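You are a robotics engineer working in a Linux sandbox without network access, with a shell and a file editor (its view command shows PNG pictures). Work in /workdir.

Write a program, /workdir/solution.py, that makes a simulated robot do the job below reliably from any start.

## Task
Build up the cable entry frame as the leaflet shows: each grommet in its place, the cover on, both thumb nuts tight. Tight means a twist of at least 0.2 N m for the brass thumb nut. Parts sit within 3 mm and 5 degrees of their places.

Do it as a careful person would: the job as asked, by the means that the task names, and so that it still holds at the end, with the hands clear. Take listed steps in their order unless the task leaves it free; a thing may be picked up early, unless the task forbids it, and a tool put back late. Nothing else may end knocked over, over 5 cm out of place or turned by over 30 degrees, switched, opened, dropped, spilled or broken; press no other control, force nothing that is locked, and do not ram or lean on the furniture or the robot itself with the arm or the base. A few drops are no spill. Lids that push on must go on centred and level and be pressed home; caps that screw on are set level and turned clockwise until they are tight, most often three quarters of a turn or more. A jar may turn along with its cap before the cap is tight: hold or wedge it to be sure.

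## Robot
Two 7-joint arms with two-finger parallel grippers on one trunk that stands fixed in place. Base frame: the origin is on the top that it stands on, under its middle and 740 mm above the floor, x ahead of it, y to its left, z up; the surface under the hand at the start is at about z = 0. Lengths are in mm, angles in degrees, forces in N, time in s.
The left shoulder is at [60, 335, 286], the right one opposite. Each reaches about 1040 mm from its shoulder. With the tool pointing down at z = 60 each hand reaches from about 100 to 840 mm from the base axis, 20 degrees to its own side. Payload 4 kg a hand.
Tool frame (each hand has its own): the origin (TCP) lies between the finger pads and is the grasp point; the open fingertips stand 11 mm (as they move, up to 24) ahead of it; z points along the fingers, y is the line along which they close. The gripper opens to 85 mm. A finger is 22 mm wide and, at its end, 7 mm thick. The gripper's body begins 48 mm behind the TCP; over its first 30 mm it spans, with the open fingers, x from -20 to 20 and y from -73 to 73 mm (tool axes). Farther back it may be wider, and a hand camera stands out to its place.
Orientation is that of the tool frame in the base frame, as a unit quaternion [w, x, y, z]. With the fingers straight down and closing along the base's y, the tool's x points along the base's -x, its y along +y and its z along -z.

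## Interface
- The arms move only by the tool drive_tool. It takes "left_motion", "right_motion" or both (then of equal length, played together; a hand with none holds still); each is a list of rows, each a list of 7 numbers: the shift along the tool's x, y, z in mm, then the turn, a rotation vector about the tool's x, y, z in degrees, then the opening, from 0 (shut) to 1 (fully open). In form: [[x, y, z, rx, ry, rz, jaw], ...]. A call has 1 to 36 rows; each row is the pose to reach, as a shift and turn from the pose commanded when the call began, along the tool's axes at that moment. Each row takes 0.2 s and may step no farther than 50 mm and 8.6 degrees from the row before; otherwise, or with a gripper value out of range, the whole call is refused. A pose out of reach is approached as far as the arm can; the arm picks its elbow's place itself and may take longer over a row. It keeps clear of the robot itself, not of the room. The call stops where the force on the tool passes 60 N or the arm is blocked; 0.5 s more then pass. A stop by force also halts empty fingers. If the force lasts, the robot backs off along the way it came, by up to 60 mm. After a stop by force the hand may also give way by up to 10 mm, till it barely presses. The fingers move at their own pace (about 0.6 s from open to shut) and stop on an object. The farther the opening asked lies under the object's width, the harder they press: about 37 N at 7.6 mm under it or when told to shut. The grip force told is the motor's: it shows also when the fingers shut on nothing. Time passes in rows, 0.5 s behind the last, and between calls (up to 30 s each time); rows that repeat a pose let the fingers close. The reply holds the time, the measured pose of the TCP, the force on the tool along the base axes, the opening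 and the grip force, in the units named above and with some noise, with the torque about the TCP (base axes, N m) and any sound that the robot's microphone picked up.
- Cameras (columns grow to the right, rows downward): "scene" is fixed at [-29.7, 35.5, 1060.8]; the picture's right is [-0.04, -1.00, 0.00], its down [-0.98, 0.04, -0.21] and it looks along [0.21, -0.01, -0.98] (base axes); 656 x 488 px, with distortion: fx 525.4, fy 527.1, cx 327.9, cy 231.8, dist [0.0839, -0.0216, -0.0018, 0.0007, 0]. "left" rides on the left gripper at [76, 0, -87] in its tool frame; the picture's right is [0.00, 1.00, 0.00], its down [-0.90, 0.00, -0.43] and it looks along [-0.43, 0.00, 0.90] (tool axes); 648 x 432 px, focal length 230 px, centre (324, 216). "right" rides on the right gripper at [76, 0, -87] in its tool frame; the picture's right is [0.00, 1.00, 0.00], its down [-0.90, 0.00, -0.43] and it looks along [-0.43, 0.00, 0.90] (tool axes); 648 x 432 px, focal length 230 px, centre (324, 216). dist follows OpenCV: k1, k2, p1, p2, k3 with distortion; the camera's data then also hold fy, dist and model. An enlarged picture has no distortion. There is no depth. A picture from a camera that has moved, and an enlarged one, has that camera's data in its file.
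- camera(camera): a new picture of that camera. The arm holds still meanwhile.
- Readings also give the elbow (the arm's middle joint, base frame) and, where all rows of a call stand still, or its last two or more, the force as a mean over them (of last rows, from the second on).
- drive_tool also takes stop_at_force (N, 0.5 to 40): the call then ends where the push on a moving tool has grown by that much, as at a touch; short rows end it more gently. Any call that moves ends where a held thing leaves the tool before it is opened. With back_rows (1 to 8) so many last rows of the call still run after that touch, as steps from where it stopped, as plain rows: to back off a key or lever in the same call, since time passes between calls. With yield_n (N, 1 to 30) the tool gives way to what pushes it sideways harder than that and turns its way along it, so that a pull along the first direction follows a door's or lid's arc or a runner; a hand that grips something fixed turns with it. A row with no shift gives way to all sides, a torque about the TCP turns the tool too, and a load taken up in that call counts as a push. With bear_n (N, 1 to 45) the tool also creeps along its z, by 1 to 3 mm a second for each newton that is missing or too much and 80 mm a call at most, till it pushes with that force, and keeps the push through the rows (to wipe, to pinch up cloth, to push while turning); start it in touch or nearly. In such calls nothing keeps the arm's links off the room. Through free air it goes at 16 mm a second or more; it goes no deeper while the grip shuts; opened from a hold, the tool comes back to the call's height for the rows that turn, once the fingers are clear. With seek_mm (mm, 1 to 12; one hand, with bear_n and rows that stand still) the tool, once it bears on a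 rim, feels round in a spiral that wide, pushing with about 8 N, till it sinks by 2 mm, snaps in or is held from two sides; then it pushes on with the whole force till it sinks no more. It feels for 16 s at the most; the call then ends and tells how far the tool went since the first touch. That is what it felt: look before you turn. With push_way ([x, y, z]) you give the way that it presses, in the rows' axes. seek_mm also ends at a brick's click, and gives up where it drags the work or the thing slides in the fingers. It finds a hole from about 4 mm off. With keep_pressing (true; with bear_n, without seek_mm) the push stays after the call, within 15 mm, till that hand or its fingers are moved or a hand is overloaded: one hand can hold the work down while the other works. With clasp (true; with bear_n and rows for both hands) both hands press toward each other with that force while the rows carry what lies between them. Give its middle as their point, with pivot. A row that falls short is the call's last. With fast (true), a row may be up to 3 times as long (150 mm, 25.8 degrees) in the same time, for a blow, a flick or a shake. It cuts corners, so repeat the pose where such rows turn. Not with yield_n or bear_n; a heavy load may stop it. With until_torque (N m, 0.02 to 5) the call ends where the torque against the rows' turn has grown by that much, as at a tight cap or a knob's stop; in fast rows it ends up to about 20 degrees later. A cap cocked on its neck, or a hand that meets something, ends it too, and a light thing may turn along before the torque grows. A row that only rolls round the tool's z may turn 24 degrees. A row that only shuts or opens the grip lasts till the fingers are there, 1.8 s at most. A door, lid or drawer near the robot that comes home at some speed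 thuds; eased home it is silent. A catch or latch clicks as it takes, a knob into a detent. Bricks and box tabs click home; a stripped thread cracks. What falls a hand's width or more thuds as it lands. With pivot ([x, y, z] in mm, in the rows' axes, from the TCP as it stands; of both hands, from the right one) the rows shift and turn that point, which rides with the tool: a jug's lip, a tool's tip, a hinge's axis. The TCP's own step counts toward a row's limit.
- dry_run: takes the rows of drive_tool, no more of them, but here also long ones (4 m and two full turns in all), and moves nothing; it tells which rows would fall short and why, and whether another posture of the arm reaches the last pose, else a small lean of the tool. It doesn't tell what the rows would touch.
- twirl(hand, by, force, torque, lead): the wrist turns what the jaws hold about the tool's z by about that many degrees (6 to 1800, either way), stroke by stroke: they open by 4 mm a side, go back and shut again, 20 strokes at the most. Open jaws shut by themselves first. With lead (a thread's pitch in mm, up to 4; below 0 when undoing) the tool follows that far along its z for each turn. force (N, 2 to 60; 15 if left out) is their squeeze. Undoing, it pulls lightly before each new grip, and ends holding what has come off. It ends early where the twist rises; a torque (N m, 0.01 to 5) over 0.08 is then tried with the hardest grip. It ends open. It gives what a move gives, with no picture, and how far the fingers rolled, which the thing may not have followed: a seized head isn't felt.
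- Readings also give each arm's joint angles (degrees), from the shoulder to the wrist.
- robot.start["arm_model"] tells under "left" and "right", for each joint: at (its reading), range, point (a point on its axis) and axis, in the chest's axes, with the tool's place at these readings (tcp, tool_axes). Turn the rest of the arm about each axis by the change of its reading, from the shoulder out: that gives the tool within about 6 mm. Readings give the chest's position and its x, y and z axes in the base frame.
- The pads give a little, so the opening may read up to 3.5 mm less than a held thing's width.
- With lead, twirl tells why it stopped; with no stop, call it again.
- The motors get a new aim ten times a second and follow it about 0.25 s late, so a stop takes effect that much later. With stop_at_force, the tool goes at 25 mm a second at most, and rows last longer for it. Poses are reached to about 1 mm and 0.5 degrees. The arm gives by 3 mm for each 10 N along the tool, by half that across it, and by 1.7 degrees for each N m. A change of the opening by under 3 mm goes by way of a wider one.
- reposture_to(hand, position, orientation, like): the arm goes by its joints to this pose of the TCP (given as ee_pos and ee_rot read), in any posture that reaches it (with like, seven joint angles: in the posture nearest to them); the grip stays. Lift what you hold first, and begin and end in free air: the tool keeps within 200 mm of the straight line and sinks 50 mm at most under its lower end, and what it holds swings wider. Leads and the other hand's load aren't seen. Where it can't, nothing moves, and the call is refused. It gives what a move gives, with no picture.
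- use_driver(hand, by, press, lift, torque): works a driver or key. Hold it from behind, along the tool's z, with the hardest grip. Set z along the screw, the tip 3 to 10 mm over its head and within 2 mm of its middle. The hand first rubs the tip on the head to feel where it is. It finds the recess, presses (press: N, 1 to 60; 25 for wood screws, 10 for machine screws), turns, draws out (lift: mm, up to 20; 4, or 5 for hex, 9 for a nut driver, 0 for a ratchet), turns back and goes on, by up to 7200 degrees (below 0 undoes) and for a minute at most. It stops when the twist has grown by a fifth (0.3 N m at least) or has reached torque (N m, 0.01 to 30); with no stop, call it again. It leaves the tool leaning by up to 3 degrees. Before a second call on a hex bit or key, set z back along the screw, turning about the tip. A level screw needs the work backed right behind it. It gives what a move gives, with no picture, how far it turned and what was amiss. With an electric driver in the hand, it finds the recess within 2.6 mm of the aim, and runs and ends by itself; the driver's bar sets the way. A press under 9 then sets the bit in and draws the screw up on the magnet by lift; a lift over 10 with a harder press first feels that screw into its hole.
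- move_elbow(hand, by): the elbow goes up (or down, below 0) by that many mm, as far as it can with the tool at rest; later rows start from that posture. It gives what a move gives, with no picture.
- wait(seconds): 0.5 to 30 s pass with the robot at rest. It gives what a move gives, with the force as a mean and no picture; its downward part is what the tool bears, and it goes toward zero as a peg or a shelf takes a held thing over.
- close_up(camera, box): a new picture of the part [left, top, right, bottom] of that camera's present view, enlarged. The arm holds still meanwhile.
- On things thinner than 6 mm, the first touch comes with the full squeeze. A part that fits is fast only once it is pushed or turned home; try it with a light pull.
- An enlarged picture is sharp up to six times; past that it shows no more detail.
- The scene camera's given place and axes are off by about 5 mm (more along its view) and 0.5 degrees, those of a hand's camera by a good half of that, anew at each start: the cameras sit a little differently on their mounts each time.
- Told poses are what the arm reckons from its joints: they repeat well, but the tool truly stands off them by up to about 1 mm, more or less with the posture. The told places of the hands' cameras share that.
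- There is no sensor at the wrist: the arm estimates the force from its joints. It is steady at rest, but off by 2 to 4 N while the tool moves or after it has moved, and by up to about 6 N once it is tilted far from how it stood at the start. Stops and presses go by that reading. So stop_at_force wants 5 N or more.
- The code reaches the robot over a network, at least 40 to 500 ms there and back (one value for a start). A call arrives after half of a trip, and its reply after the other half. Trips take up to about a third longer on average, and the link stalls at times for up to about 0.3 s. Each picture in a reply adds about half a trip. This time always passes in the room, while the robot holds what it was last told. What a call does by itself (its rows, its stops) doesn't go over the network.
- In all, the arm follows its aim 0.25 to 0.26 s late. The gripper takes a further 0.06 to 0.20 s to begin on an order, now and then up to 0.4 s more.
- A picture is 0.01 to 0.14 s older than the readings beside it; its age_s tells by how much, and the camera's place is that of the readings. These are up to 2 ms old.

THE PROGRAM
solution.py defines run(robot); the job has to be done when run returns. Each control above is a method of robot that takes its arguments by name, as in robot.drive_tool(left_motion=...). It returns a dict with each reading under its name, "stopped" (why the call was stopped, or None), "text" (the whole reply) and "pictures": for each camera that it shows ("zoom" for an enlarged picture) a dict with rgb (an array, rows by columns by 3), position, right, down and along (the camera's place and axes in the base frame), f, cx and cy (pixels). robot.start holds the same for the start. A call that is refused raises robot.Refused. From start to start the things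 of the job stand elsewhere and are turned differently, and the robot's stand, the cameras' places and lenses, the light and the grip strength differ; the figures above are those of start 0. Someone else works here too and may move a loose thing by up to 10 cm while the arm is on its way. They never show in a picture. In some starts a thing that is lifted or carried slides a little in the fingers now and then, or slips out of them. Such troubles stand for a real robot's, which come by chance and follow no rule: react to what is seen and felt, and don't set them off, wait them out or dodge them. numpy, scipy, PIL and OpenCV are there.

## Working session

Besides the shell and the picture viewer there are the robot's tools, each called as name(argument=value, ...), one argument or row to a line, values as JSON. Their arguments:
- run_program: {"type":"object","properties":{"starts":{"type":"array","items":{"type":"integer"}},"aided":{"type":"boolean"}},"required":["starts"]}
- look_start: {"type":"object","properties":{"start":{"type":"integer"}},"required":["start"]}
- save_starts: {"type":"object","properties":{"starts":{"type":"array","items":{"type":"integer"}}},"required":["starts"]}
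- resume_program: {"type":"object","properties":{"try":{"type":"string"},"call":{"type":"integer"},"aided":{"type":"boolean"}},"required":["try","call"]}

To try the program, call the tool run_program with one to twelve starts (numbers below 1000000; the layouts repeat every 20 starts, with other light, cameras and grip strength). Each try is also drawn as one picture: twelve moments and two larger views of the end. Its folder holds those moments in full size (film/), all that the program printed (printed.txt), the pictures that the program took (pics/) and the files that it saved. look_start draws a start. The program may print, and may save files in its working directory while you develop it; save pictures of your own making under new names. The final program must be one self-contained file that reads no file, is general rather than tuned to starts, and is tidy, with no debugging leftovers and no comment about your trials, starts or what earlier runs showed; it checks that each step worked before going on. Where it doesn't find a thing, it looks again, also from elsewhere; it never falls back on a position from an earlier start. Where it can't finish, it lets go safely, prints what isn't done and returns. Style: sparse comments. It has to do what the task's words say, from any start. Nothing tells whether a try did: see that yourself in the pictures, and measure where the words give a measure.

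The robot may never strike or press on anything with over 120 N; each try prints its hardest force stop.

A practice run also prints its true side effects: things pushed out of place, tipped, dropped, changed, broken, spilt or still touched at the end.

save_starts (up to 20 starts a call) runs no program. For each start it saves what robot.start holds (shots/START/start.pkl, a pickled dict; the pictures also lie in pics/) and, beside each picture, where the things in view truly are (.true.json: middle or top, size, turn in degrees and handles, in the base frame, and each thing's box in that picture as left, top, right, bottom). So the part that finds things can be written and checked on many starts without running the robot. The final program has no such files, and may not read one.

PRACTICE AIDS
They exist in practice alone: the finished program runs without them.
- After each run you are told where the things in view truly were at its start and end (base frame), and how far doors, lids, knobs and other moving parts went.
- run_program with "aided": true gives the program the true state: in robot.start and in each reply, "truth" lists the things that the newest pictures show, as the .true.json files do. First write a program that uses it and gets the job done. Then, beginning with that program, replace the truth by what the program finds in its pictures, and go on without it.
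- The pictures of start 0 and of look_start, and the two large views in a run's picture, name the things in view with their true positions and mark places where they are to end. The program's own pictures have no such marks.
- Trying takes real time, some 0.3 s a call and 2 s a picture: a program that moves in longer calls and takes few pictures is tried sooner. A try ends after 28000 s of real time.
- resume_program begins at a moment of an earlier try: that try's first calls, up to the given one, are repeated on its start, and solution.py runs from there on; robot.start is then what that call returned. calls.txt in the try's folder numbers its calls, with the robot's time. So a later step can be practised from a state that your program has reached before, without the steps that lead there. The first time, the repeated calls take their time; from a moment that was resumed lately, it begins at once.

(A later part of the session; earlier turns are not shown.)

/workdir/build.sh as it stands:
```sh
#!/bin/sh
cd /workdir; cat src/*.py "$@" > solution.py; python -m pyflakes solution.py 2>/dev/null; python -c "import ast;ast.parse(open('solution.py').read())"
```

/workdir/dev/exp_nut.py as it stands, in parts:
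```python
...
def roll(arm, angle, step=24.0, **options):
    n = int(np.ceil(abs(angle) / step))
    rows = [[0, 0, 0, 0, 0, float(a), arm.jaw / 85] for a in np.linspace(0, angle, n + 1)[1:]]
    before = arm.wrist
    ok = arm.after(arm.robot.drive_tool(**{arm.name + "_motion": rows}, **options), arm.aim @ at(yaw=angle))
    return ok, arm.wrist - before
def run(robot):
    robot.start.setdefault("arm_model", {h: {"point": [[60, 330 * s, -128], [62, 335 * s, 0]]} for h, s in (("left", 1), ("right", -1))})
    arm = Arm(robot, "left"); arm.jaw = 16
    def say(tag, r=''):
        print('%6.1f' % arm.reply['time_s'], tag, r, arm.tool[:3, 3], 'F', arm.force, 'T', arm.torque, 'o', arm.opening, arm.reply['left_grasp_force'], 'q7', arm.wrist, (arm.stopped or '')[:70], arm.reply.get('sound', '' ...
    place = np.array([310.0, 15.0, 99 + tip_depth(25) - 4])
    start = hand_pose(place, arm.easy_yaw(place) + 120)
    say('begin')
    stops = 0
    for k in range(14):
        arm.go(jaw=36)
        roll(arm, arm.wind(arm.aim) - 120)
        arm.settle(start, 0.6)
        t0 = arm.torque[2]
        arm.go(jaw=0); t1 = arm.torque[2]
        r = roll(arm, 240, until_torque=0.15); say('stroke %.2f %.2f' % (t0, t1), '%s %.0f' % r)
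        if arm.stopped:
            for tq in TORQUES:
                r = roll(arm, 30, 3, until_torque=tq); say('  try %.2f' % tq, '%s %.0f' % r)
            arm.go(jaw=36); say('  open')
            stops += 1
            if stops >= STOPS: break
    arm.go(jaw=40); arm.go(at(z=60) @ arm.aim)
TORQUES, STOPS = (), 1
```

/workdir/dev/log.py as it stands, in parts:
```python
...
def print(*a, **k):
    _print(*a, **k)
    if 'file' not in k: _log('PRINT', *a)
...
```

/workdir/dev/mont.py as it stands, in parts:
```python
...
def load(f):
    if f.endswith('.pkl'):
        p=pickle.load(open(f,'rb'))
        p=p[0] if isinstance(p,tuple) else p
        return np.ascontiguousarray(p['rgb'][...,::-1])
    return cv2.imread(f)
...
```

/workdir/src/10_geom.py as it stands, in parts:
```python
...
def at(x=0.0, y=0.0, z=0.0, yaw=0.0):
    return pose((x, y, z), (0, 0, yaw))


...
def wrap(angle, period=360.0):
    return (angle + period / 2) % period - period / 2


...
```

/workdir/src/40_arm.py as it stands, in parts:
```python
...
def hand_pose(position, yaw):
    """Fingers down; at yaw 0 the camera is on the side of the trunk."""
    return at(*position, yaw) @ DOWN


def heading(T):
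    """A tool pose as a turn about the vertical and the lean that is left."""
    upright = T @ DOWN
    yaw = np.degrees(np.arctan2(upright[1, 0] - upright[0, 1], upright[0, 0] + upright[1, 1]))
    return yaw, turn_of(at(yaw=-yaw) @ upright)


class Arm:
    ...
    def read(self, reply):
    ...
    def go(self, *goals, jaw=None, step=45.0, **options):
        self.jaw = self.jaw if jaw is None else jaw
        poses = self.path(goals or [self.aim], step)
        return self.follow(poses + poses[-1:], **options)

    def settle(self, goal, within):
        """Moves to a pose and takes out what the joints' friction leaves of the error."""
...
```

```bash
cd /workdir; cat src/60_job.py; cat dev/log.py
```

```text
# ---------------------------------------------------------------- the job

STRIPS = ((300, 450, 150), (370, 400, 100), (240, 490, 170))
NUT_LANDING = 5.7


class Job:
    def __init__(self, robot):
        self.robot = robot
        self.arms = [Arm(robot, "left"), Arm(robot, "right")]
        self.scene = Scene(self.arms)
        self.active = self.load = self.source = None
        self.steps, self.doubts = [], []
        self.width, self.viewpoint, self.unsure = 0.0, 0, True

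    # ------------------------------------------------------------ moving about

    def travel(self, arm, goal, jaw=None, then=None):
        """Takes a hand to a pose by a free way, if there is one and it can go on from there."""
        if self.active and self.active is not arm:
            self.park(self.active)
        self.active = arm
        for way in itertools.islice(self.scene.ways(arm, goal, max(arm.opening, jaw or 0), self.load), 5):
            if arm.reaches(way if then is None else way + [then]):
                arm.check(arm.go(*way, jaw=jaw, step=30 if self.load else 45))
                return True
        return False

    def park(self, arm):
        places = [(x, arm.side * y, 330) for x, y in ((300, 520), (350, 450))]
        if not any(self.travel(arm, hand_pose(place, arm.side * 90), 85) for place in places):
            raise Trouble(f"the {arm.name} hand finds no way to its rest")
        self.active = None

    def regard(self, points, stands):
        """Pictures of the points, each from the next of the tool poses that an arm can take."""
        for stand in stands:
            for arm in sorted(self.arms, key=lambda a: self.scene.strain(a, stand) + (a is not self.active)):
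                if np.isfinite(self.scene.strain(arm, stand)) and self.travel(arm, stand, 85):
                    yield arm.look(points)
                    break

    # ------------------------------------------------------------ looking round

    def calibrate(self, arm):
        found = []
        for x in (300, 360, 240):
            self.travel(arm, hand_pose((x, arm.side * 450, 330), arm.side * 90))
            views = []
            for jaw in (34, 85):
                arm.go(jaw=jaw)
                views.insert(0, arm.look(apply(arm.tool, pads_shape(arm.opening).corners), 3))
            found.append(find_mount(views))
            if found[-1][0] > 0.7:
                break
        support, mount = best_of(found)
        arm.mount = mount if support > 0.5 else arm.mount

    def survey(self):
        """Looks over the whole bench and takes stock of all that lies on it."""
        scene, views = self.scene, []
        x, outer, inner = STRIPS[self.viewpoint % len(STRIPS)]
        first, second = sorted(self.arms, key=lambda a: a is not self.active)
        for arm, y in ((first, inner), (first, outer), (second, outer), (second, inner)):
            if self.travel(arm, hand_pose((x, arm.side * y, 330), arm.side * 90), 85):
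                views += [arm.look(grid(165, 170, step=165) + (middle, arm.side * y, 0), 2) for middle in (165, 475)]
        bench = bare_bench(views) if views else np.zeros(1, bool)
        if not bench.any():
            raise Trouble("the bench is not seen")
        far, field = cells_of(bench)[:, 0].max() - 35, edge_field(views, 9)
        scene.frame = scene.frame or next(iter(find_frame(views, field)), None)
        scene.leaflet = next(iter(find_leaflet(views, far)), scene.leaflet)
        if not scene.frame or not scene.leaflet:
            self.viewpoint += 1
            raise Trouble("the frame or the leaflet is not seen")
        scene.bench, scene.loose = bench, []
        scene.furniture = [scene.leaflet, Thing(WALL, at(max(far, scene.leaflet.corners[:, 0].max())))]
        scene.furniture += find_trays(views, field, scene.things())
        if not any(seat.shape is COVER for seat in scene.fitted):
            scene.loose += find_covers(views, field, scene.things())
        scene.loose += find_parts(views, bench, scene.things())

    def face_views(self):
        """Pictures of the face of the frame that should bear the mark."""
        frame = self.scene.frame
        stands = [hand_pose(apply(frame.pose, (0, -ahead, 160)), yaw_of(frame.pose) + 90 + turn)
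                  for ahead, turn in ((35, 0), (35, 30), (35, -30), (5, 0), (5, 40), (5, -40))]
        return self.regard(apply(frame.pose, [(x, -10, z) for x in (-88, 88) for z in (20, 107)]), stands)

    def find_mark(self):
        for _ in range(2):
            for view in itertools.islice(self.face_views(), 2):
                support, frame = refine([view], FRAME, self.scene.frame.pose, (2, 2, 1, 0.2, 0.2, 1),
                                        reaches=(3, 2, 1.2, 0.7, 0.5))
                if support > 0.45:
                    self.scene.frame = frame
                if shows_mark(view, self.scene.frame):
                    return
            self.scene.frame.pose = self.scene.frame.pose @ at(yaw=180)
        raise Trouble("the orange mark is not seen on the frame")

    def read_leaflet(self):
        leaflet = self.scene.leaflet
        stands = [hand_pose(apply(leaflet.pose, (x, y, 330)), yaw)
                  for x, y in ((-30, -270), (-30, -220), (40, -250)) for yaw in (90, -90)]
        for view in self.regard(apply(leaflet.pose @ SHEET, grid(85, 55, step=5) + DRAWN_CELLS.mean(axis=0)), stands):
            rows = read_drawing(view, leaflet)
            if rows:
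                return rows
        raise Trouble("the leaflet cannot be read")

    def prepare(self):
        self.find_mark()
        rows = self.read_leaflet()
        print("The leaflet shows, from the mark on: bottom row", *rows[0], "- top row", *rows[1])
        self.steps = [[Thing(GROMMET, at((c - 2) * PITCH, 0, FLOOR + (r + 0.5) * ROW), kind)
                       for c, kind in enumerate(row)] for r, row in enumerate(rows)]
        self.steps.append([Thing(COVER, at(z=POST_TOP + 6.5), "cover")])
        self.steps.append([Thing(NUT, at(x, 0, POST_TOP + 20.5), "nut") for x in (-STUD_X, STUD_X)])

    # ------------------------------------------------------------ taking a part

    def plan(self, part, seat, near=False):
        direct = self.scene.grasp(part, seat, self.active, True, near)
        if direct[0] < 12:
            return direct
        cost, grasp = self.scene.grasp(part, seat, self.active, False, near)
        return min(direct, (cost + 12, grasp), key=lambda p: p[0])

    def choose(self, seats):
        """The part to take next and its seat: sure parts first, then those that are easy to take."""
        def distrust(part):
            return 30 * sum(norm(part.place - place) < 15 for place in self.doubts) + 400 * max(0, 0.55 - part.support)

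        options = [(distrust(part) + norm(part.place - self.active.aim[:3, 3]) / 300, part, seat)
                   for seat in seats for part in self.scene.loose if part.kind == seat.kind]
        if not options or min(distrust(o[1]) for o in options) > 10 and self.viewpoint < len(STRIPS):
            self.viewpoint += 1
            raise Trouble("nothing is seen of: " + ", ".join(seat.kind for seat in seats))
        best = (np.inf, None, None)
        for cost, part, seat in sorted(options, key=lambda o: o[0]):
            if cost + 2 < best[0]:
                best = min(best, (cost + self.plan(part, seat)[0], part, seat), key=lambda b: b[0])
        if best[1] is None:
            self.viewpoint += 1
            raise Trouble("there is no room to take: " + ", ".join(seat.kind for seat in seats))
        return best[1:]

    def look_again(self, arm, part):
        view, others = arm.look(part.corners, 16), self.scene.things(but=part)
        where = (view, part.shape, part.place, part.place[2] - resting(part.shape, part.pose), others)
        support, seen = recognise(*where)
        if support < 0.8:
            support, seen = best_of([(support, seen), recognise(*where, leans=(12, 24))])
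        if support < 0.52:
            self.doubts.append(part.place)
            raise Trouble(f"the {name_of(part)} is not where it was seen")
        part.pose, part.support = seen.pose, 1.0
        for tray in others:
            if tray.shape is TRAY and tray.gap(part) < 12:
                support, seen = refine([view], TRAY, tray.pose, (2, 2, 0.3, 0.1, 0.1, 0.5), [part], (3, 2, 1.2, 0.7))
                tray.pose = seen.pose if support > 0.4 else tray.pose

    def close_in(self, part, seat):
        """Brings a hand over a part and returns the grasp that suits it as seen from there."""
        seen = False
        for _ in range(12):
            grasp = self.plan(part, seat, seen)[1]
            if not grasp:
                break
            arm, above = grasp.arm, at(z=HOVER) @ grasp.tool
            off = inv(arm.aim) @ above
            if seen and arm is self.active and norm(off[:3, 3]) < 12 and norm(turn_of(off)) < 20:
                if arm.reaches([above, grasp.tool]):
                    return grasp
            elif self.travel(arm, above, grasp.jaw, grasp.tool):
                self.look_again(arm, part)
                seen = True
                continue
            self.scene.failed.append((arm, grasp.tool))
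        self.doubts.append(part.place)
        raise Trouble(f"no hand gets at the {name_of(part)}")

    def holds(self):
        return self.load is not None and self.width - 4.5 < self.active.opening < self.width + 3

    def take(self, grasp, part):
        arm = grasp.arm
        arm.check(arm.go(at(z=HOVER - 10) @ grasp.tool, jaw=grasp.jaw))
        if not arm.go(grasp.tool, stop_at_force=10):
            self.scene.failed.append((arm, grasp.tool))
            arm.check(False)
        arm.go(jaw=grasp.width - 9)
        self.load, self.width, self.source = part.to(inv(arm.tool) @ part.pose), grasp.width, arm.tool
        if not self.holds():
            raise Trouble(f"the fingers missed the {name_of(part)}")
        self.scene.loose.remove(part)
        rise = max(HOVER, POST_TOP + 25 - part.place[2]) if part.gap(self.scene.frame) < 3 else HOVER
        arm.check(arm.go(at(z=rise) @ arm.aim, step=20))

    def measure_load(self, view):
        held = self.load.to(view.tool @ self.load.pose)
        support, seen = in_hand(view, held)
        if not self.holds():
            raise Trouble(f"the {name_of(held)} is no longer held")
        if support > 0.35:
            self.load = held.to(inv(view.tool) @ seen.pose)

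    def release(self, rise=HOVER):
        arm, self.load = self.active, None
        arm.go(jaw=min(85, arm.opening + 9))
        arm.check(arm.go(at(z=rise) @ arm.aim, step=30))

    def put_down(self):
        """Sets the load on a free spot, upright if the grip allows, so that it can be taken anew."""
        arm, seat = self.active, next(s for step in self.open_seats() for s in step if s.shape is self.load.shape)
        self.measure_load(arm.look(apply(arm.tool @ self.load.pose, self.load.shape.corners), 14))
        for tool in itertools.chain(itertools.islice(self.scene.set_downs(arm, self.load, seat), 10), [self.source]):
            if self.travel(arm, at(z=25) @ tool, then=tool):
                arm.go(at(z=-3) @ tool, stop_at_force=8)
                if self.holds() and arm.tool[2, 3] - tool[2, 3] > 3:
                    self.measure_load(arm.look(apply(arm.tool @ self.load.pose, self.load.shape.corners), 14))
                part = self.load.to(arm.tool @ self.load.pose)
                if self.holds() and part.corners[:, 2].min() > 4:
                    continue
                self.scene.loose.append(part)
                return self.release()
        raise Trouble(f"there is no free spot for the {name_of(self.load)}")

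    # ------------------------------------------------------------ fitting a part

    def measure_frame(self, view, screens):
        scene = self.scene
        support, frame = refine([view], FRAME, scene.frame.pose, (1.2, 1.2, 0.6, 0.1, 0.1, 0.15),
                                screens + [scene.on_frame(seat) for seat in scene.fitted])
        scene.frame = frame if support > 0.4 else scene.frame

    def insert(self, seat):
        """Lowers the load into its seat; tells whether it got there."""
        arm, scene, shape = self.active, self.scene, seat.shape
        entry = (POST_TOP if shape is GROMMET else STUD_TOP) + shape.high[2] - seat.place[2]
        landing = NUT_LANDING if shape is NUT else 0.0
        aside = 30 * scene.frame.pose[:3, 1] * (shape is COVER)
        for push in (12, 18, 25):
            tools = scene.seatings(arm, self.load, seat, self.width)
            if not any(self.travel(arm, pose(aside + (entry + 25) * UP) @ T, then=T) for T in tools):
                return False
            near = apply(scene.frame.pose, grid(30, 10, 20, 10) + (seat.place[0], 0, seat.place[2] + entry - 20))
            view = arm.look(np.r_[apply(arm.tool @ self.load.pose, shape.corners), near], 6)
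            self.measure_load(view)
            self.measure_frame(view, [self.load.to(view.tool @ self.load.pose)])
            tools = scene.seatings(arm, self.load, seat, self.width)
            tools = [T for T in tools if norm(turn_of(inv(arm.aim) @ T)) < 25]
            if not tools:
                return False
            arm.check(arm.go(at(z=entry + 12) @ tools[0], step=30))
            arm.check(arm.settle(at(z=entry + 3) @ tools[0], 0.8 if shape is GROMMET else 0.4))
            arm.go(at(z=landing - 3) @ tools[0], stop_at_force=8 if shape is NUT else push)
            arm.check(self.holds())
            short = (arm.tool @ self.load.pose)[2, 3] - scene.on_frame(seat).place[2] - landing
            if short < 2.5 and self.start_thread() if shape is NUT else short < 2.2:
                return True
            arm.check(arm.go(at(z=tools[0][2, 3] + entry + 15 - arm.aim[2, 3]) @ arm.aim, step=20))
        return False

    def start_thread(self):
        """Turns the held nut onto its stud and tries it with a light pull."""
        arm = self.active
        centre, start = (arm.tool @ self.load.pose)[:3, 3], arm.tool
        turns = np.linspace(0, 2 * NUT_START, 33)
        arm.follow([at(*centre - (1.2 + turn / 360) * UP, -turn) @ pose(-centre) @ start for turn in turns])
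        low = arm.tool
        arm.go(at(z=4) @ low)
        fast = arm.tool[2, 3] - low[2, 3] < 2 and arm.force[2] < -3
        arm.check(self.holds())
        if fast:
            arm.go(low)
        return fast

    def tighten(self, seat):
        """Runs the nut down its stud until the twist rises twice at the same spot."""
        arm, target = self.active, self.scene.on_frame(seat).place
        grip = target[2] + tip_depth(25) - 2.5
        arm.go(jaw=36)
        self.load = None
        arm.settle(hand_pose([*target[:2], grip + NUT_LANDING - 0.7], heading(arm.aim)[0]), 0.5)
        for _ in range(10):
            down = arm.tool[2, 3] < grip - 1.5
            reply = self.robot.twirl(hand=arm.name, by=90 if down or arm.stopped else 720, force=15,
                                     torque=0.25 if down else 0.35, lead=1.0)
            arm.read(reply)
            arm.aim, arm.jaw = arm.tool, arm.opening
            if "twist" in (arm.stopped or "") and reply["fingers rolled"] < 20:
                return True
        return False

    def height_in_seat(self, seat):
        """How far above its seat a picture shows the part, or None if it does not show it."""
        arm, target = self.active, self.scene.on_frame(seat)
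        view = arm.look(np.r_[target.corners, target.corners + 20 * UP], 14)
        self.measure_frame(view, [target])
        target, screens = self.scene.on_frame(seat), self.scene.things()
        rises = np.outer(np.arange(-2, 50, 0.5), UP)
        starts = [target.pose, *search(view, seat.shape, [target.pose], rises, 0.6, view.screens(screens, target.corners))]
        support, seen = best_of(refine([view], seat.shape, T, (0.4, 0.4, 2, 0.7, 0.7, 0.3), screens, (1.2, 0.7, 0.5))
                                for T in starts)
        return seen.place[2] - target.place[2] if support > 0.5 else None

    def fit_next(self, seats):
        part, seat = self.choose(seats)
        grasp = self.close_in(part, seat)
        self.take(grasp, part)
        if not (grasp.direct and self.insert(seat)):
            return self.put_down()
        if seat.shape is NUT and not self.tighten(seat):
            raise Trouble("the nut does not come tight")
        self.release(max(HOVER, STUD_TOP - seat.place[2] + 10))
        height = self.height_in_seat(seat) or 0.0
        if height > 3.5:
            self.scene.loose.append(part.to(at(z=height) @ self.scene.on_frame(seat).pose))
        else:
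            self.scene.fitted.append(seat)

    # ------------------------------------------------------------ the whole of it

    def clear_hand(self):
        if self.holds():
            self.put_down()
        elif self.active and self.active.tool[2, 3] < 250:
            self.release(HOVER + 20)
        self.load = None

    def open_seats(self):
        return [left for step in self.steps if (left := [seat for seat in step if seat not in self.scene.fitted])]

    def work(self):
        for arm in self.arms:
            self.calibrate(arm)
        setbacks = 0
        for _ in range(60):
            try:
                if self.unsure:
                    self.clear_hand()
                    self.survey()
                    self.unsure = False
                if not self.steps:
                    self.prepare()
                if not self.open_seats():
                    return
                self.fit_next(self.open_seats()[0])
            except (Trouble, self.robot.Refused) as trouble:
                print("Looking again:", trouble)
                self.unsure, setbacks = True, setbacks + 1
                if setbacks > 12:
                    return

    def finish(self):
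        try:
            self.clear_hand()
            if self.active:
                self.park(self.active)
        except (Trouble, self.robot.Refused) as trouble:
            print("The hands are not clear:", trouble)
        missing = [name_of(seat) for step in self.open_seats() for seat in step]
        if not self.steps:
            print("Not done: nothing is fitted.")
        elif missing:
            print("Not done, still to be fitted:", ", ".join(missing))
        else:
            print("Done: all grommets are in place, the cover is on and both nuts are tight.")


def name_of(part):
    return part.kind + " grommet" * (part.shape is GROMMET)


def run(robot):
    job = Job(robot)
    try:
        job.work()
    except (Trouble, robot.Refused) as trouble:
        print("Giving up:", trouble)
    job.finish()

import pickle as _pk, time as _time, traceback as _tb
np.set_printoptions(precision=1, suppress=True, linewidth=250)
_LOG = open('log.txt', 'w'); _META = []; _J = {}
def _log(*a):
    print('%6.1f %5.0f' % (_J.get('t', 0), _time.process_time()), *a, file=_LOG, flush=True)
def _d(x):
    if isinstance(x, Thing): return f'<{x.kind} {x.place} yaw{yaw_of(x.pose):.1f} z{np.round(x.pose[2, :3], 2).tolist()} s{x.support:.2f}>'
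    if isinstance(x, Grasp): return f'<grasp {x.arm.name} {_d(x.tool)} w{x.width:.0f} j{x.jaw:.0f} direct={x.direct}>'
    if isinstance(x, Arm): return x.name
    if isinstance(x, View): return f'view{x.number}'
    if isinstance(x, np.ndarray) and x.shape == (4, 4): return f'[{x[:3, 3]} h{heading(x)[0]:.1f} {heading(x)[1][:2]}]'
    if isinstance(x, (tuple, list)): return '(' + ', '.join(map(_d, x)) + ')'
    if isinstance(x, float): return '%.2f' % x
    return str(x)[:80]
def _wrap(owner, name, before=False, after=None):
    f = getattr(owner, name) if owner else globals()[name]
    def g(*a, **k):
        if before: _log('>', name, _d(list(a[1:] if owner else a)))
        r = f(*a, **k)
        if after: _log('  =', name, after(r, *a))
        return r
    setattr(owner, name, g) if owner else globals().__setitem__(name, g)
def _read(self, reply, f=Arm.read):
    f(self, reply); _J['t'] = reply['time_s']
Arm.read = _read
def _look(self, *a, f=Arm.look, **k):
    v = f(self, *a, **k); v.number = len(_META)
    job = _J['job']
    _META.append(dict(png=cv2.imencode('.png', v.rgb)[1], f=v.f, cx=v.centre[0] + .5, cy=v.centre[1] + .5, tool=v.tool, mount=v.mount, opening=v.opening, arm=self.name,
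                      load=None if job.load is None else (job.load.kind, job.load.pose), frame=job.scene.frame and job.scene.frame.pose, fitted=[(s.kind, s.pose) for s in job.scene.fitted]))
    _pk.dump(_META[-1], open(f'v{v.number:03d}.pk', 'wb')); _META[-1] = None
    _log('  look', v.number, self.name, 'f%.0f' % v.f)
    return v
Arm.look = _look
_wrap(Arm, 'follow', after=lambda r, a, poses: f"{a.name} {len(poses)} {_d(a.tool)} err{a.tool[:3, 3] - poses[-1][:3, 3]} F{a.force} o{a.opening} q7 {a.wrist} {'' if r else 'FAILED'} {a.stopped or ''} {a.reply.get('sound', '')}")
def _reaches(self, goals, f=Arm.reaches):
    dry = self.robot.dry_run; texts = []
    class R:
        Refused = self.robot.Refused
        def dry_run(_, **k):
            try: r = dry(**k)
            except Exception as e: texts.append('REFUSED ' + str(e)); raise
            texts.append(r['text']); return r
    robot, self.robot = self.robot, R()
    try: r = f(self, goals)
    finally: self.robot = robot
    if not r: _log('  UNREACHED', self.name, _d(goals), texts)
    return r
Arm.reaches = _reaches
for _n in ('take', 'insert', 'put_down', 'tighten', 'survey', 'park', 'release', 'clear_hand'): _wrap(Job, _n, True)
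_wrap(Job, 'survey', after=lambda r, j: '\n      '.join(map(_d, [j.scene.frame, *j.scene.furniture, *j.scene.loose])))
_wrap(Job, 'choose', after=lambda r, *a: _d(r))
_wrap(Job, 'plan', after=lambda r, *a: _d(r))
_wrap(Job, 'insert', after=lambda r, *a: r)
_wrap(Job, 'start_thread', after=lambda r, *a: r)
_wrap(Job, 'tighten', after=lambda r, *a: r)
_wrap(Job, 'height_in_seat', after=lambda r, *a: _d(r))
_wrap(Job, 'look_again', after=lambda r, j, a, p: _d(p))
_wrap(Job, 'measure_load', after=lambda r, j, v: f'{j.load.place} lean {np.round(j.load.pose[:2, 2] * 57.3, 1)}')
_wrap(Job, 'measure_frame', after=lambda r, j, *a: _d(j.scene.frame))
_wrap(None, 'in_hand', after=lambda r, *a: '%.2f' % r[0])
_wrap(None, 'find_mount', after=lambda r, *a: '%.2f' % r[0])
_wrap(None, 'shows_mark', after=lambda r, *a: r)
def _refine(views, shape, *a, f=refine, **k):
    r = f(views, shape, *a, **k)
    if shape is FRAME: _log('    frame fit %.2f' % r[0], _d(r[1]))
    return r
refine = _refine
def _recognise(view, *a, f=recognise, **k):
    r = f(view, *a, **k)
    if view.tool[2, 3] < 250: _log('    recognise', _d(r))
    return r
recognise = _recognise
def _init(self, robot, f=Job.__init__):
    f(self, robot); _J['job'] = self
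    tw = robot.twirl
    def twirl(**k):
        r = tw(**k); h = k['hand']
        _J['t'] = r['time_s']; _log('  twirl', k['by'], k['torque'], r[h + '_ee_pos'], r['fingers rolled'], r['strokes'], r['stopped'], r.get('sound', ''))
        return r
    try: robot.twirl = twirl
    except Exception as e: _log('no twirl log', e)
Job.__init__ = _init
_print = print
def print(*a, **k):
    _print(*a, **k)
    if 'file' not in k: _log('PRINT', *a)
_run = run
def run(robot):
    _run(robot)
    job = _J['job']
    if DEV_FINAL and job.steps:
        next(job.face_views()); job.park(job.active)
    _print('t %.0f cpu %.0f looks %d mem %d' % (_J['t'], _time.process_time(), len(_META), __import__('resource').getrusage(0).ru_maxrss // 1024))
DEV_FINAL = True
```

```bash
cd /workdir; ls runs/014_start39; tail -22 runs/014_start39/calls.txt | cut -c1-420; grep -n "q7" runs/013_start39/log.txt | sed -n '1,3p'; grep -n "start_thread" -B8 -A12 runs/013_start39/log.txt | head -60 | cut -c1-250
```

```text
calls.txt
film
film.png
printed.txt
solution.py
435 630.0 s drive_tool
436 633.6 s drive_tool
437 634.5 s drive_tool
438 635.7 s drive_tool
439 639.1 s drive_tool
440 640.6 s drive_tool
441 644.2 s drive_tool
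442 645.2 s drive_tool
443 646.2 s drive_tool
444 647.1 s drive_tool
445 648.5 s drive_tool
446 651.8 s drive_tool
447 653.3 s drive_tool
448 657.0 s drive_tool
449 657.9 s drive_tool
450 658.9 s drive_tool
451 659.9 s drive_tool
452 661.2 s drive_tool
453 664.7 s drive_tool
454 665.9 s drive_tool
455 666.9 s drive_tool
456 668.0 s drive_tool
1:   4.0     0   = follow left 17 [[299.8 450.1 330.1] h90.0 [ 0.1 -0.1]] err[-0.2  0.1  0.1] F[-1.6 -0.9 -0.7] o85.3 q7 111.9   
2:   5.6     0   = follow left 2 [[299.8 450.  330.1] h90.0 [ 0.1 -0.1]] err[-0.1 -0.   0.1] F[-1.6 -0.7 -0.5] o33.5 q7 111.9   
4:   7.0     0   = follow left 2 [[299.8 450.  330.1] h90.0 [ 0.1 -0.1]] err[-0.1 -0.   0. ] F[-1.5 -1.  -0.6] o85.3 q7 111.9   
671- 560.6    78     frame fit 0.84 < [310.  -59.9   0.1] yaw-90.0 z[-0.0, 0.0, 1.0] s1.00>
672- 560.6    78   = measure_frame < [310.  -59.9   0.1] yaw-90.0 z[-0.0, 0.0, 1.0] s1.00>
673- 561.9    78   = follow left 2 [[309.2  15.6 140.8] h-114.9 [-0.2 -0.3]] err[-0.8  0.1  0.3] F[ 0.1  0.5 -1.4] o26.0 q7 -113.6   
674- 562.9    78   = follow left 2 [[310.   15.1 131.7] h-114.9 [-0.2 -0.3]] err[-0.  -0.4  0.2] F[ 0.6  0.  -1.4] o26.0 q7 -113.3   
675- 564.0    78   = follow left 2 [[310.   15.4 127.2] h-114.8 [-0.1 -0.4]] err[-0.  -0.1  3.3] F[1.  0.  0.6] o26.0 q7 -113.3 FAILED stopped in row 2 (left hand): the force on the tool changed by as much as was asked; the commanded pose now lies on
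676- 571.7    78   = follow left 33 [[309.8  15.2 126.2] h-4.8 [ 0.  -0.6]] err[0.5 0.2 0.9] F[-0.2  3.8  3.1] o26.0 q7 90.3   
677- 572.6    78   = follow left 2 [[309.8  15.1 126.3] h-4.9 [ 0.1 -0.6]] err[ 0.  -0.1 -3.9] F[ 2.1  3.1 -9.1] o26.0 q7 90.4   
678- 573.6    78   = follow left 2 [[309.8  15.1 126.3] h-4.9 [ 0.1 -0.6]] err[ 0.  -0.1  0.1] F[ 1.9  3.5 -9.4] o26.0 q7 90.3   
679: 573.6    78   = start_thread True
680- 573.6    78   = insert True
681- 573.6    78 > tighten (<nut [-75.   0.  99.] yaw0.0 z[0.0, 0.0, 1.0] s1.00>)
682- 575.6    78   = follow left 2 [[309.7  15.2 126.2] h-4.9 [ 0.  -0.6]] err[-0.1  0.  -0. ] F[ 0.6  1.3 -0.8] o35.9 q7 90.3   
683- 576.6    78   = follow left 2 [[309.7  14.1 128.4] h-4.9 [-0.3 -0.1]] err[-0.1 -1.   2.8] F[-0.2  1.2 -1.6] o35.9 q7 91.1   
684- 577.5    78   = follow left 2 [[310.   15.6 126.1] h-4.9 [0.2 0.4]] err[0.2 0.5 0.5] F[-1.7  1.3 -1.4] o35.9 q7 91.4   
685- 578.5    78   = follow left 2 [[309.5  14.6 125.8] h-4.9 [ 0.1 -0.2]] err[-0.3 -0.5  0.2] F[-1.1  1.1 -1.6] o35.9 q7 90.8   
686- 579.4    78   = follow left 2 [[309.6  15.6 124.6] h-4.9 [-0.3 -0. ]] err[-0.2  0.5 -1. ] F[-0.4  1.7 -2.4] o35.9 q7 90.9   
687- 580.4    78   = follow left 2 [[310.2  15.1 126.1] h-4.4 [ 0.1 -0.2]] err[0.4 0.  0.5] F[ 0.1  2.3 -2.7] o35.9 q7 90.5   
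688- 639.4    78   twirl 720 0.35 [310.0, 14.8, 125.0] 720.0 6 None 
689- 698.0    78   twirl 720 0.35 [310.4, 14.8, 123.4] 720.0 6 None 
690- 754.3    78   twirl 720 0.35 [309.9, 14.8, 123.3] 534.0 6 it turns too hard, or the strokes slip, at about 0.27 N m 
691- 769.4    78   twirl 90 0.35 [309.9, 14.2, 124.0] 90.0 2 None 
--
747- 917.7    91   = follow right 2 [[310.9  15.2 140.2] h9.8 [ 0.1 -0.4]] err[0.9 0.2 3.7] F[-2.1 -0.4  9. ] o26.0 q7 135.4   
748- 918.6    91   = follow right 2 [[311.   15.2 137.9] h9.6 [ 0.2 -0.6]] err[1.  0.2 1.4] F[ 0.2 -1.7 10.4] o26.0 q7 135.2   
749- 919.6    91   = follow right 2 [[311.   15.5 136.4] h9.5 [ 0.1 -0.2]] err[ 1.   0.5 -0.1] F[ 0.6 -2.1 10.2] o26.0 q7 135.4   
750- 920.7    91   = follow right 2 [[310.9  15.4 136.2] h9.5 [ 0.1 -0.4]] err[ 0.9  0.4 -0.3] F[2.9 0.2 7.9] o26.0 q7 135.2   
751- 921.6    91   = follow right 2 [[309.4  14.7 135.6] h9.5 [ 0.2 -0.4]] err[-0.6 -0.3 -0.9] F[3.4 0.8 7.1] o26.0 q7 135.1   
752- 922.7    91   = follow right 2 [[308.9  14.6 129.9] h9.5 [ 0.2 -0. ]] err[-1.1 -0.4  1. ] F[ 2.3 -0.2 11.4] o26.0 q7 135.4   
753- 930.4    91   = follow right 33 [[306.5  18.6 129.9] h120.0 [-0.2 -0.9]] err[-2.3  3.8  1.9] F[-1.9  5.2 12.1] o25.5 q7 -70.8   
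754- 931.3    91   = follow right 2 [[307.7  16.1 130.2] h119.7 [ 0.1 -0.5]] err[ 1.2 -2.5 -3.7] F[2.4 3.6 5. ] o25.5 q7 -71.0   
755: 931.3    91   = start_thread False
756- 932.3    91   = follow right 2 [[306.1  14.3 145. ] h119.6 [ 0.8 -0.1]] err[-1.6 -1.8 -3.5] F[-0.5 -0.7 -1.8] o25.5 q7 -72.4   
757- 940.7    91   = follow right 36 [[309.7  15.2 158.8] h9.5 [ 0.1 -0.2]] err[-0.3  0.2  0.3] F[ 0.8  0.  -1.5] o25.5 q7 137.4   
758- 940.7    91   look 89 right f937
759- 940.7    91   = in_hand 1.00
760- 940.7    91   = measure_load [-0.8  0.  14.9] lean [-0.4 -0. ]
761- 940.7    91     frame fit 0.68 < [310.2 -59.7   0.1] yaw-90.0 z[-0.0, 0.0, 1.0] s1.00>
762- 940.7    91   = measure_frame < [310.2 -59.7   0.1] yaw-90.0 z[-0.0, 0.0, 1.0] s1.00>
763- 940.7    91   = insert False
764- 940.7    91 > put_down ()
765- 940.7    91   look 90 right f955
766- 940.7    91   = in_hand 1.00
767- 940.7    91   = measure_load [-0.6  0.  14.6] lean [-0.5 -0. ]
```

View /workdir/runs/014_start39/film.png

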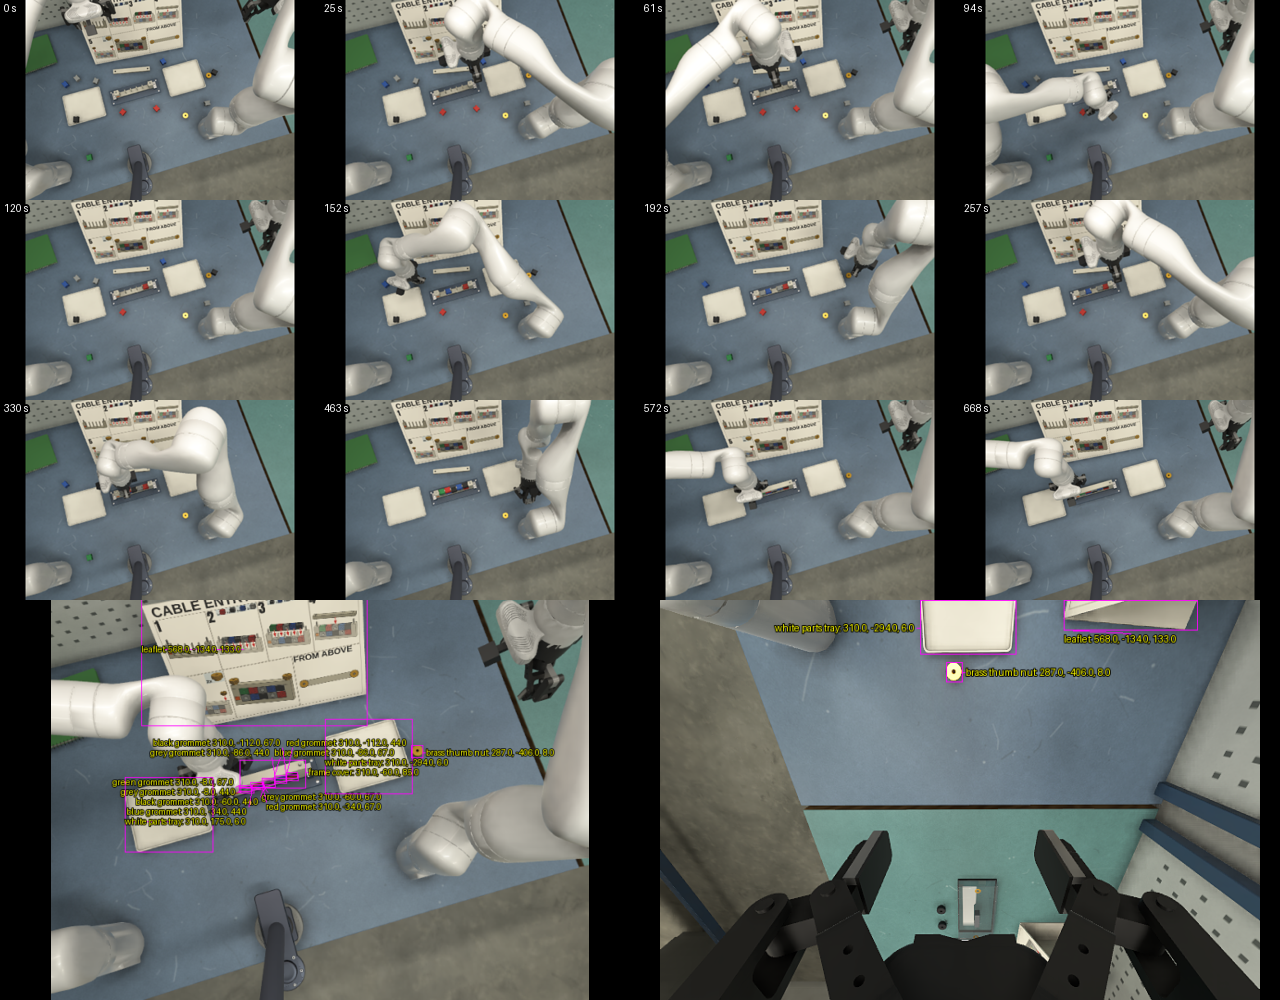

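```bash
cd /workdir; python - <<'E'
s=open('dev/exp_nut.py').read()
s=s.replace("arm.go(jaw=40); arm.go(at(z=60) @ arm.aim)","arm.go(jaw=40); arm.go(at(z=60) @ arm.aim); arm.go(hand_pose((300,400,300),90))")
s=s.replace("'q7', arm.wrist,","'q', arm.reply['left_joint angles'],")
open('dev/exp_nut.py','w').write(s)
E
./build.sh dev/exp_nut.py; grep -h "grasp_force\|grasp" runs/013_start*/printed.txt | head -3; python - <<'E'
import pickle,glob
p=sorted(glob.glob('/workdir/shots/*/start.pkl'))
d=pickle.load(open(p[0],'rb')); print(d.keys())
E
```

```text
dict_keys(['stopped', 'text', 'time_s', 'left_ee_pos', 'left_ee_rot', 'left_force', 'left_torque', 'left_opening', 'left_grasp_force', 'left_joint angles', 'left_elbow', 'right_ee_pos', 'right_ee_rot', 'right_force', 'right_torque', 'right_opening', 'right_grasp_force', 'right_joint angles', 'right_elbow', 'chest position', 'chest axes', 'pictures', 'arm_model'])
```

resume_program(
  try="013_start39",
  call=407,
)

```text
start 39: the program ran to its end; ended at 670 s after 49 calls; force stops 0; side effects: none; picture: runs/015_start39/film.png
truly, at the start (base frame, mm): grey grommet middle [166.0, -358.0, 12.0], turned -95.0 degrees; blue grommet middle [428.0, 233.0, 12.0], turned 25.0 degrees; black grommet middle [259.0, 219.0, 16.0], turned -15.0 degrees; grey grommet middle [442.0, 177.0, 12.0], turned -155.0 degrees; red grommet middle [233.0, 16.0, 12.0], turned -55.0 degrees; green grommet middle [85.0, 200.0, 12.0], turned 179.0 degrees; red grommet middle [207.0, -133.0, 12.0], turned -153.0 degrees; grey grommet middle [406.0, 97.0, 12.0], turned -37.0 degrees; blue grommet middle [411.0, -224.0, 12.0], turned 16.0 degrees; black grommet middle [294.0, -435.0, 12.0], turned -135.0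 degrees; frame cover middle [413.0, -72.0, 7.0], turned 79.0 degrees; brass thumb nut middle [141.0, -248.0, 8.0], turned 1.0 degrees; brass thumb nut middle [288.0, -406.0, 8.0], turned -91.0 degrees; leaflet middle [568.0, -134.0, 133.0], turned -94.0 degrees; white parts tray middle [310.0, -294.0, 6.0], turned -90.0 degrees
truly, at the end (base frame, mm): grey grommet middle [310.0, -60.0, 67.0], turned -90.0 degrees; blue grommet middle [310.0, -86.0, 67.0], turned -90.0 degrees; black grommet middle [310.0, -60.0, 44.0], turned -90.0 degrees; grey grommet middle [310.0, -8.0, 44.0], turned -90.0 degrees; red grommet middle [310.0, -34.0, 67.0], turned -90.0 degrees; green grommet middle [310.0, -8.0, 67.0], turned 90.0 degrees; red grommet middle [310.0, -112.0, 44.0], turned -90.0 degrees; grey grommet middle [310.0, -86.0, 44.0], turned -90.0 degrees; blue grommet middle [310.0, -34.0, 44.0], turned 90.0 degrees; black grommet middle [310.0, -112.0, 67.0], turned -90.0 degrees; frame cover middle [310.0, -60.0, 85.0], turned 90.0 degrees; brass thumb nut middle [310.0, 15.0, 99.0], turned 46.0 degrees; brass thumb nut middle [287.0, -406.0, 8.0], turned -91.0 degrees; white parts tray middle [310.0, 175.0, 6.0], turned -90.0 degrees; white parts tray middle [310.0, -294.0, 6.0], turned -90.0 degrees; notebook middle [605.0, 360.0, 7.0], turned 6.0 degrees
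 573.6 begin  [309.9  15.  126.2] F [ 1.9  3.5 -9.4] T [-0.13  0.11 -0.1 ] o 26.0 18.3 q [12.4, 41.6, -61.3, 109.3, 44.8, 56.9, 90.3]  
 586.9 stroke -0.18 -0.11 True 126 [310.1  15.2 118.9] F [-3.  -1.4 -0.7] T [ 0.13  0.07 -0.06] o 25.2 21.0 q [6.6, 57.3, -81.1, 109.5, 61.0, 72.2, 74.8]  
 597.3 stroke -0.08 -0.02 True 127 [310.3  15.1 118.5] F [-3.6  0.   0. ] T [-0.14  0.   -0.07] o 25.2 20.8 q [6.3, 63.4, -87.5, 109.1, 65.3, 79.5, 71.2]  
 607.7 stroke -0.09 -0.06 True 127 [310.2  15.2 118.3] F [-3.9  0.4 -2. ] T [-0.14  0.19 -0.06] o 25.2 20.9 q [6.4, 63.4, -87.5, 109.2, 65.4, 79.5, 71.3]  
 618.5 stroke -0.12 -0.21 True 126 [309.9  15.2 118. ] F [-3.7 -0.7 -2. ] T [-0.22  0.14 -0.07] o 25.2 20.7 q [6.9, 56.0, -79.4, 109.4, 59.9, 70.7, 75.7]  
 628.4 stroke -0.01 -0.06 True 126 [309.7  15.2 118.5] F [-3.8 -3.5 -2. ] T [ 0.02  0.16 -0.09] o 25.2 20.3 q [6.7, 56.3, -79.8, 109.3, 59.8, 70.9, 76.1]  
 639.0 stroke 0.05 -0.06 True 126 [310.   15.1 118.2] F [-6.  -1.7 -1.5] T [ 0.08 -0.24 -0.18] o 25.2 20.2 q [6.4, 61.0, -85.0, 109.2, 63.6, 76.6, 72.4]  
 650.5 stroke -0.16 -0.27 True 127 [310.1  15.2 117.7] F [-2.5  0.3 -1.2] T [-0.34  0.15 -0.03] o 25.2 20.9 q [7.4, 53.5, -76.4, 109.7, 57.9, 67.6, 78.1]  
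 663.3 stroke -0.11 -0.13 False 125 [311.2  15.2 119.6] F [ 0.2 -2.5 -1.1] T [ 0.24  0.19 -0.08] o 25.2 21.2 q [6.3, 60.8, -85.1, 109.4, 63.8, 76.5, 70.2] stopped in row 10 (left hand): the torque grew by the amount asked; th 
 664.6   open  [311.2  15.2 119.6] F [ 0.6 -0.8 -1.4] T [ 0.16  0.13 -0.02] o 36.4 0.1 q [6.3, 60.8, -85.0, 109.4, 63.8, 76.5, 70.2]
```

```bash
cd /workdir; python - <<'E'
s=open('dev/exp_nut.py').read()
s=s.replace("""                r = roll(arm, 30, 3, until_torque=tq); say('  try %.2f' % tq, '%s %.0f' % r)
""","""                arm.go(jaw=36); roll(arm, -40); arm.settle(hand_pose(place, heading(arm.aim)[0]), 0.6); say('  open'); arm.go(jaw=0); say('  shut')
                y0 = heading(arm.tool)[0]
                r = roll(arm, 36, 3, until_torque=tq); say('  try %.2f' % tq, '%s %.0f' % r + ' turned %.1f' % wrap(y0 - heading(arm.tool)[0]))
""")
s=s.replace("TORQUES, STOPS = (), 1","TORQUES, STOPS = (0.2, 0.2), 1")
open('dev/exp_nut.py','w').write(s)
E
./build.sh dev/exp_nut.py
```

```text
(no output)
```

resume_program(
  try="013_start39",
  call=407,
)

```text
start 39: the program ran to its end; ended at 687 s after 62 calls; force stops 0; side effects: none; picture: runs/016_start39/film.png
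truly, at the start (base frame, mm): grey grommet middle [166.0, -358.0, 12.0], turned -95.0 degrees; blue grommet middle [428.0, 233.0, 12.0], turned 25.0 degrees; black grommet middle [259.0, 219.0, 16.0], turned -15.0 degrees; grey grommet middle [442.0, 177.0, 12.0], turned -155.0 degrees; red grommet middle [233.0, 16.0, 12.0], turned -55.0 degrees; green grommet middle [85.0, 200.0, 12.0], turned 179.0 degrees; red grommet middle [207.0, -133.0, 12.0], turned -153.0 degrees; grey grommet middle [406.0, 97.0, 12.0], turned -37.0 degrees; blue grommet middle [411.0, -224.0, 12.0], turned 16.0 degrees; black grommet middle [294.0, -435.0, 12.0], turned -135.0 degrees; frame cover middle [413.0, -72.0, 7.0], turned 79.0 degrees; brass thumb nut middle [141.0, -248.0, 8.0], turned 1.0 degrees; brass thumb nut middle [288.0, -406.0, 8.0], turned -91.0 degrees; leaflet middle [568.0, -134.0, 133.0], turned -94.0 degrees; white parts tray middle [310.0, -294.0, 6.0], turned -90.0 degrees
truly, at the end (base frame, mm): grey grommet middle [310.0, -60.0, 67.0], turned -90.0 degrees; blue grommet middle [310.0, -86.0, 67.0], turned -90.0 degrees; black grommet middle [310.0, -60.0, 44.0], turned -90.0 degrees; grey grommet middle [310.0, -8.0, 44.0], turned -90.0 degrees; red grommet middle [310.0, -34.0, 67.0], turned -90.0 degrees; green grommet middle [310.0, -8.0, 67.0], turned 90.0 degrees; red grommet middle [310.0, -112.0, 44.0], turned -90.0 degrees; grey grommet middle [310.0, -86.0, 44.0], turned -90.0 degrees; blue grommet middle [310.0, -34.0, 44.0], turned 90.0 degrees; black grommet middle [310.0, -112.0, 67.0], turned -90.0 degrees; frame cover middle [310.0, -60.0, 85.0], turned 90.0 degrees; brass thumb nut middle [310.0, 15.0, 99.0], turned 46.0 degrees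; brass thumb nut middle [287.0, -406.0, 8.0], turned -91.0 degrees; white parts tray middle [310.0, 175.0, 6.0], turned -90.0 degrees; white parts tray middle [310.0, -294.0, 6.0], turned -90.0 degrees; notebook middle [605.0, 360.0, 7.0], turned 6.0 degrees
1.6, -61.3, 109.3, 44.8, 56.9, 90.3]  
 586.9 stroke -0.18 -0.11 True 126 [310.1  15.2 118.9] F [-3.  -1.4 -0.7] T [ 0.13  0.07 -0.06] o 25.2 21.0 q [6.6, 57.3, -81.1, 109.5, 61.0, 72.2, 74.8]  
 597.3 stroke -0.08 -0.02 True 127 [310.3  15.1 118.5] F [-3.6  0.   0. ] T [-0.14  0.   -0.07] o 25.2 20.8 q [6.3, 63.4, -87.5, 109.1, 65.3, 79.5, 71.2]  
 607.5 stroke -0.09 -0.06 True 128 [310.2  15.1 118.3] F [-3.9  0.4 -1.4] T [-0.17  0.11 -0.16] o 25.2 20.9 q [6.4, 63.4, -87.5, 109.1, 65.2, 79.5, 71.5]  
 622.3 stroke -0.08 -0.08 True 125 [309.8  15.2 118.2] F [ 2.1  0.1 -1.3] T [-0.26  0.07 -0.12] o 25.2 21.1 q [6.7, 55.7, -79.1, 109.6, 59.6, 70.1, 75.9]  
 633.2 stroke -0.16 -0.16 True 126 [310.5  15.  118.8] F [-1.6  0.1 -2. ] T [-0.02  0.13 -0.08] o 25.2 21.5 q [6.3, 63.0, -87.2, 109.2, 65.0, 78.9, 71.2]  
 643.3 stroke -0.17 -0.17 True 126 [309.7  15.2 118.3] F [-4.1 -1.7 -0.1] T [-0.21  0.05  0.01] o 25.2 20.8 q [7.0, 55.9, -79.1, 109.3, 59.5, 70.5, 76.6]  
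 653.9 stroke -0.02 -0.12 True 127 [309.5  15.1 117.8] F [-5.8 -0.8 -0.2] T [-0.01  0.1  -0.03] o 25.2 20.9 q [6.2, 63.0, -87.1, 109.3, 65.0, 78.6, 71.5]  
 666.3 stroke -0.14 -0.08 False 126 [311.1  15.  119.4] F [-1.1  0.8 -2.5] T [-0.16  0.19 -0.1 ] o 25.5 20.4 q [7.1, 55.3, -78.6, 109.0, 58.9, 70.2, 75.9] stopped in row 10 (left hand): the torque grew by the amount asked; th 
 670.4   open  [309.9  15.3 119.3] F [ 0.9  1.1 -1.2] T [-0.24 -0.01 -0.04] o 35.6 0.1 q [15.8, 38.9, -53.7, 109.2, 39.2, 52.7, 53.7]  
 671.8   shut  [310.2  15.2 119.1] F [ 1.7 -0.5 -0.6] T [-0.07  0.13 -0.16] o 25.5 20.7 q [15.8, 39.0, -53.7, 109.1, 39.2, 52.8, 53.8]  
 673.1   try 0.20 False 5 turned 6.6 [309.9  15.1 119.1] F [ 0.5  0.6 -2. ] T [-0.19  0.06 -0.23] o 25.2 20.8 q [15.0, 39.6, -55.2, 109.3, 40.5, 53.4, 59.0] stopped in row 4 (left hand): the torque grew by the amount asked; the 
 677.2   open  [310.3  14.9 118.9] F [ 2.   0.1 -1.1] T [ 0.06  0.19 -0.07] o 36.4 0.1 q [32.0, 30.1, -27.0, 109.7, 18.7, 44.7, 39.4]  
 678.6   shut  [310.1  15.2 118.9] F [ 0.5  0.8 -0.4] T [ 0.04  0.38 -0.05] o 26.0 21.0 q [32.0, 30.1, -27.0, 109.7, 18.7, 44.8, 39.4]  
 680.4   try 0.20 False 12 turned 14.7 [310.3  15.6 118.9] F [ 0.2  2.2 -2.9] T [-0.37  0.19 -0.05] o 25.5 20.8 q [29.3, 30.9, -31.0, 109.9, 21.9, 45.2, 51.1] stopped in row 6 (left hand): the torque grew by the amount asked; the 
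 681.6   open  [310.3  15.6 118.8] F [ 0.2  2.6 -3.2] T [-0.37  0.09 -0.06] o 35.6 0.1 q [29.3, 30.9, -31.0, 109.9, 21.9, 45.2, 51.1]
```

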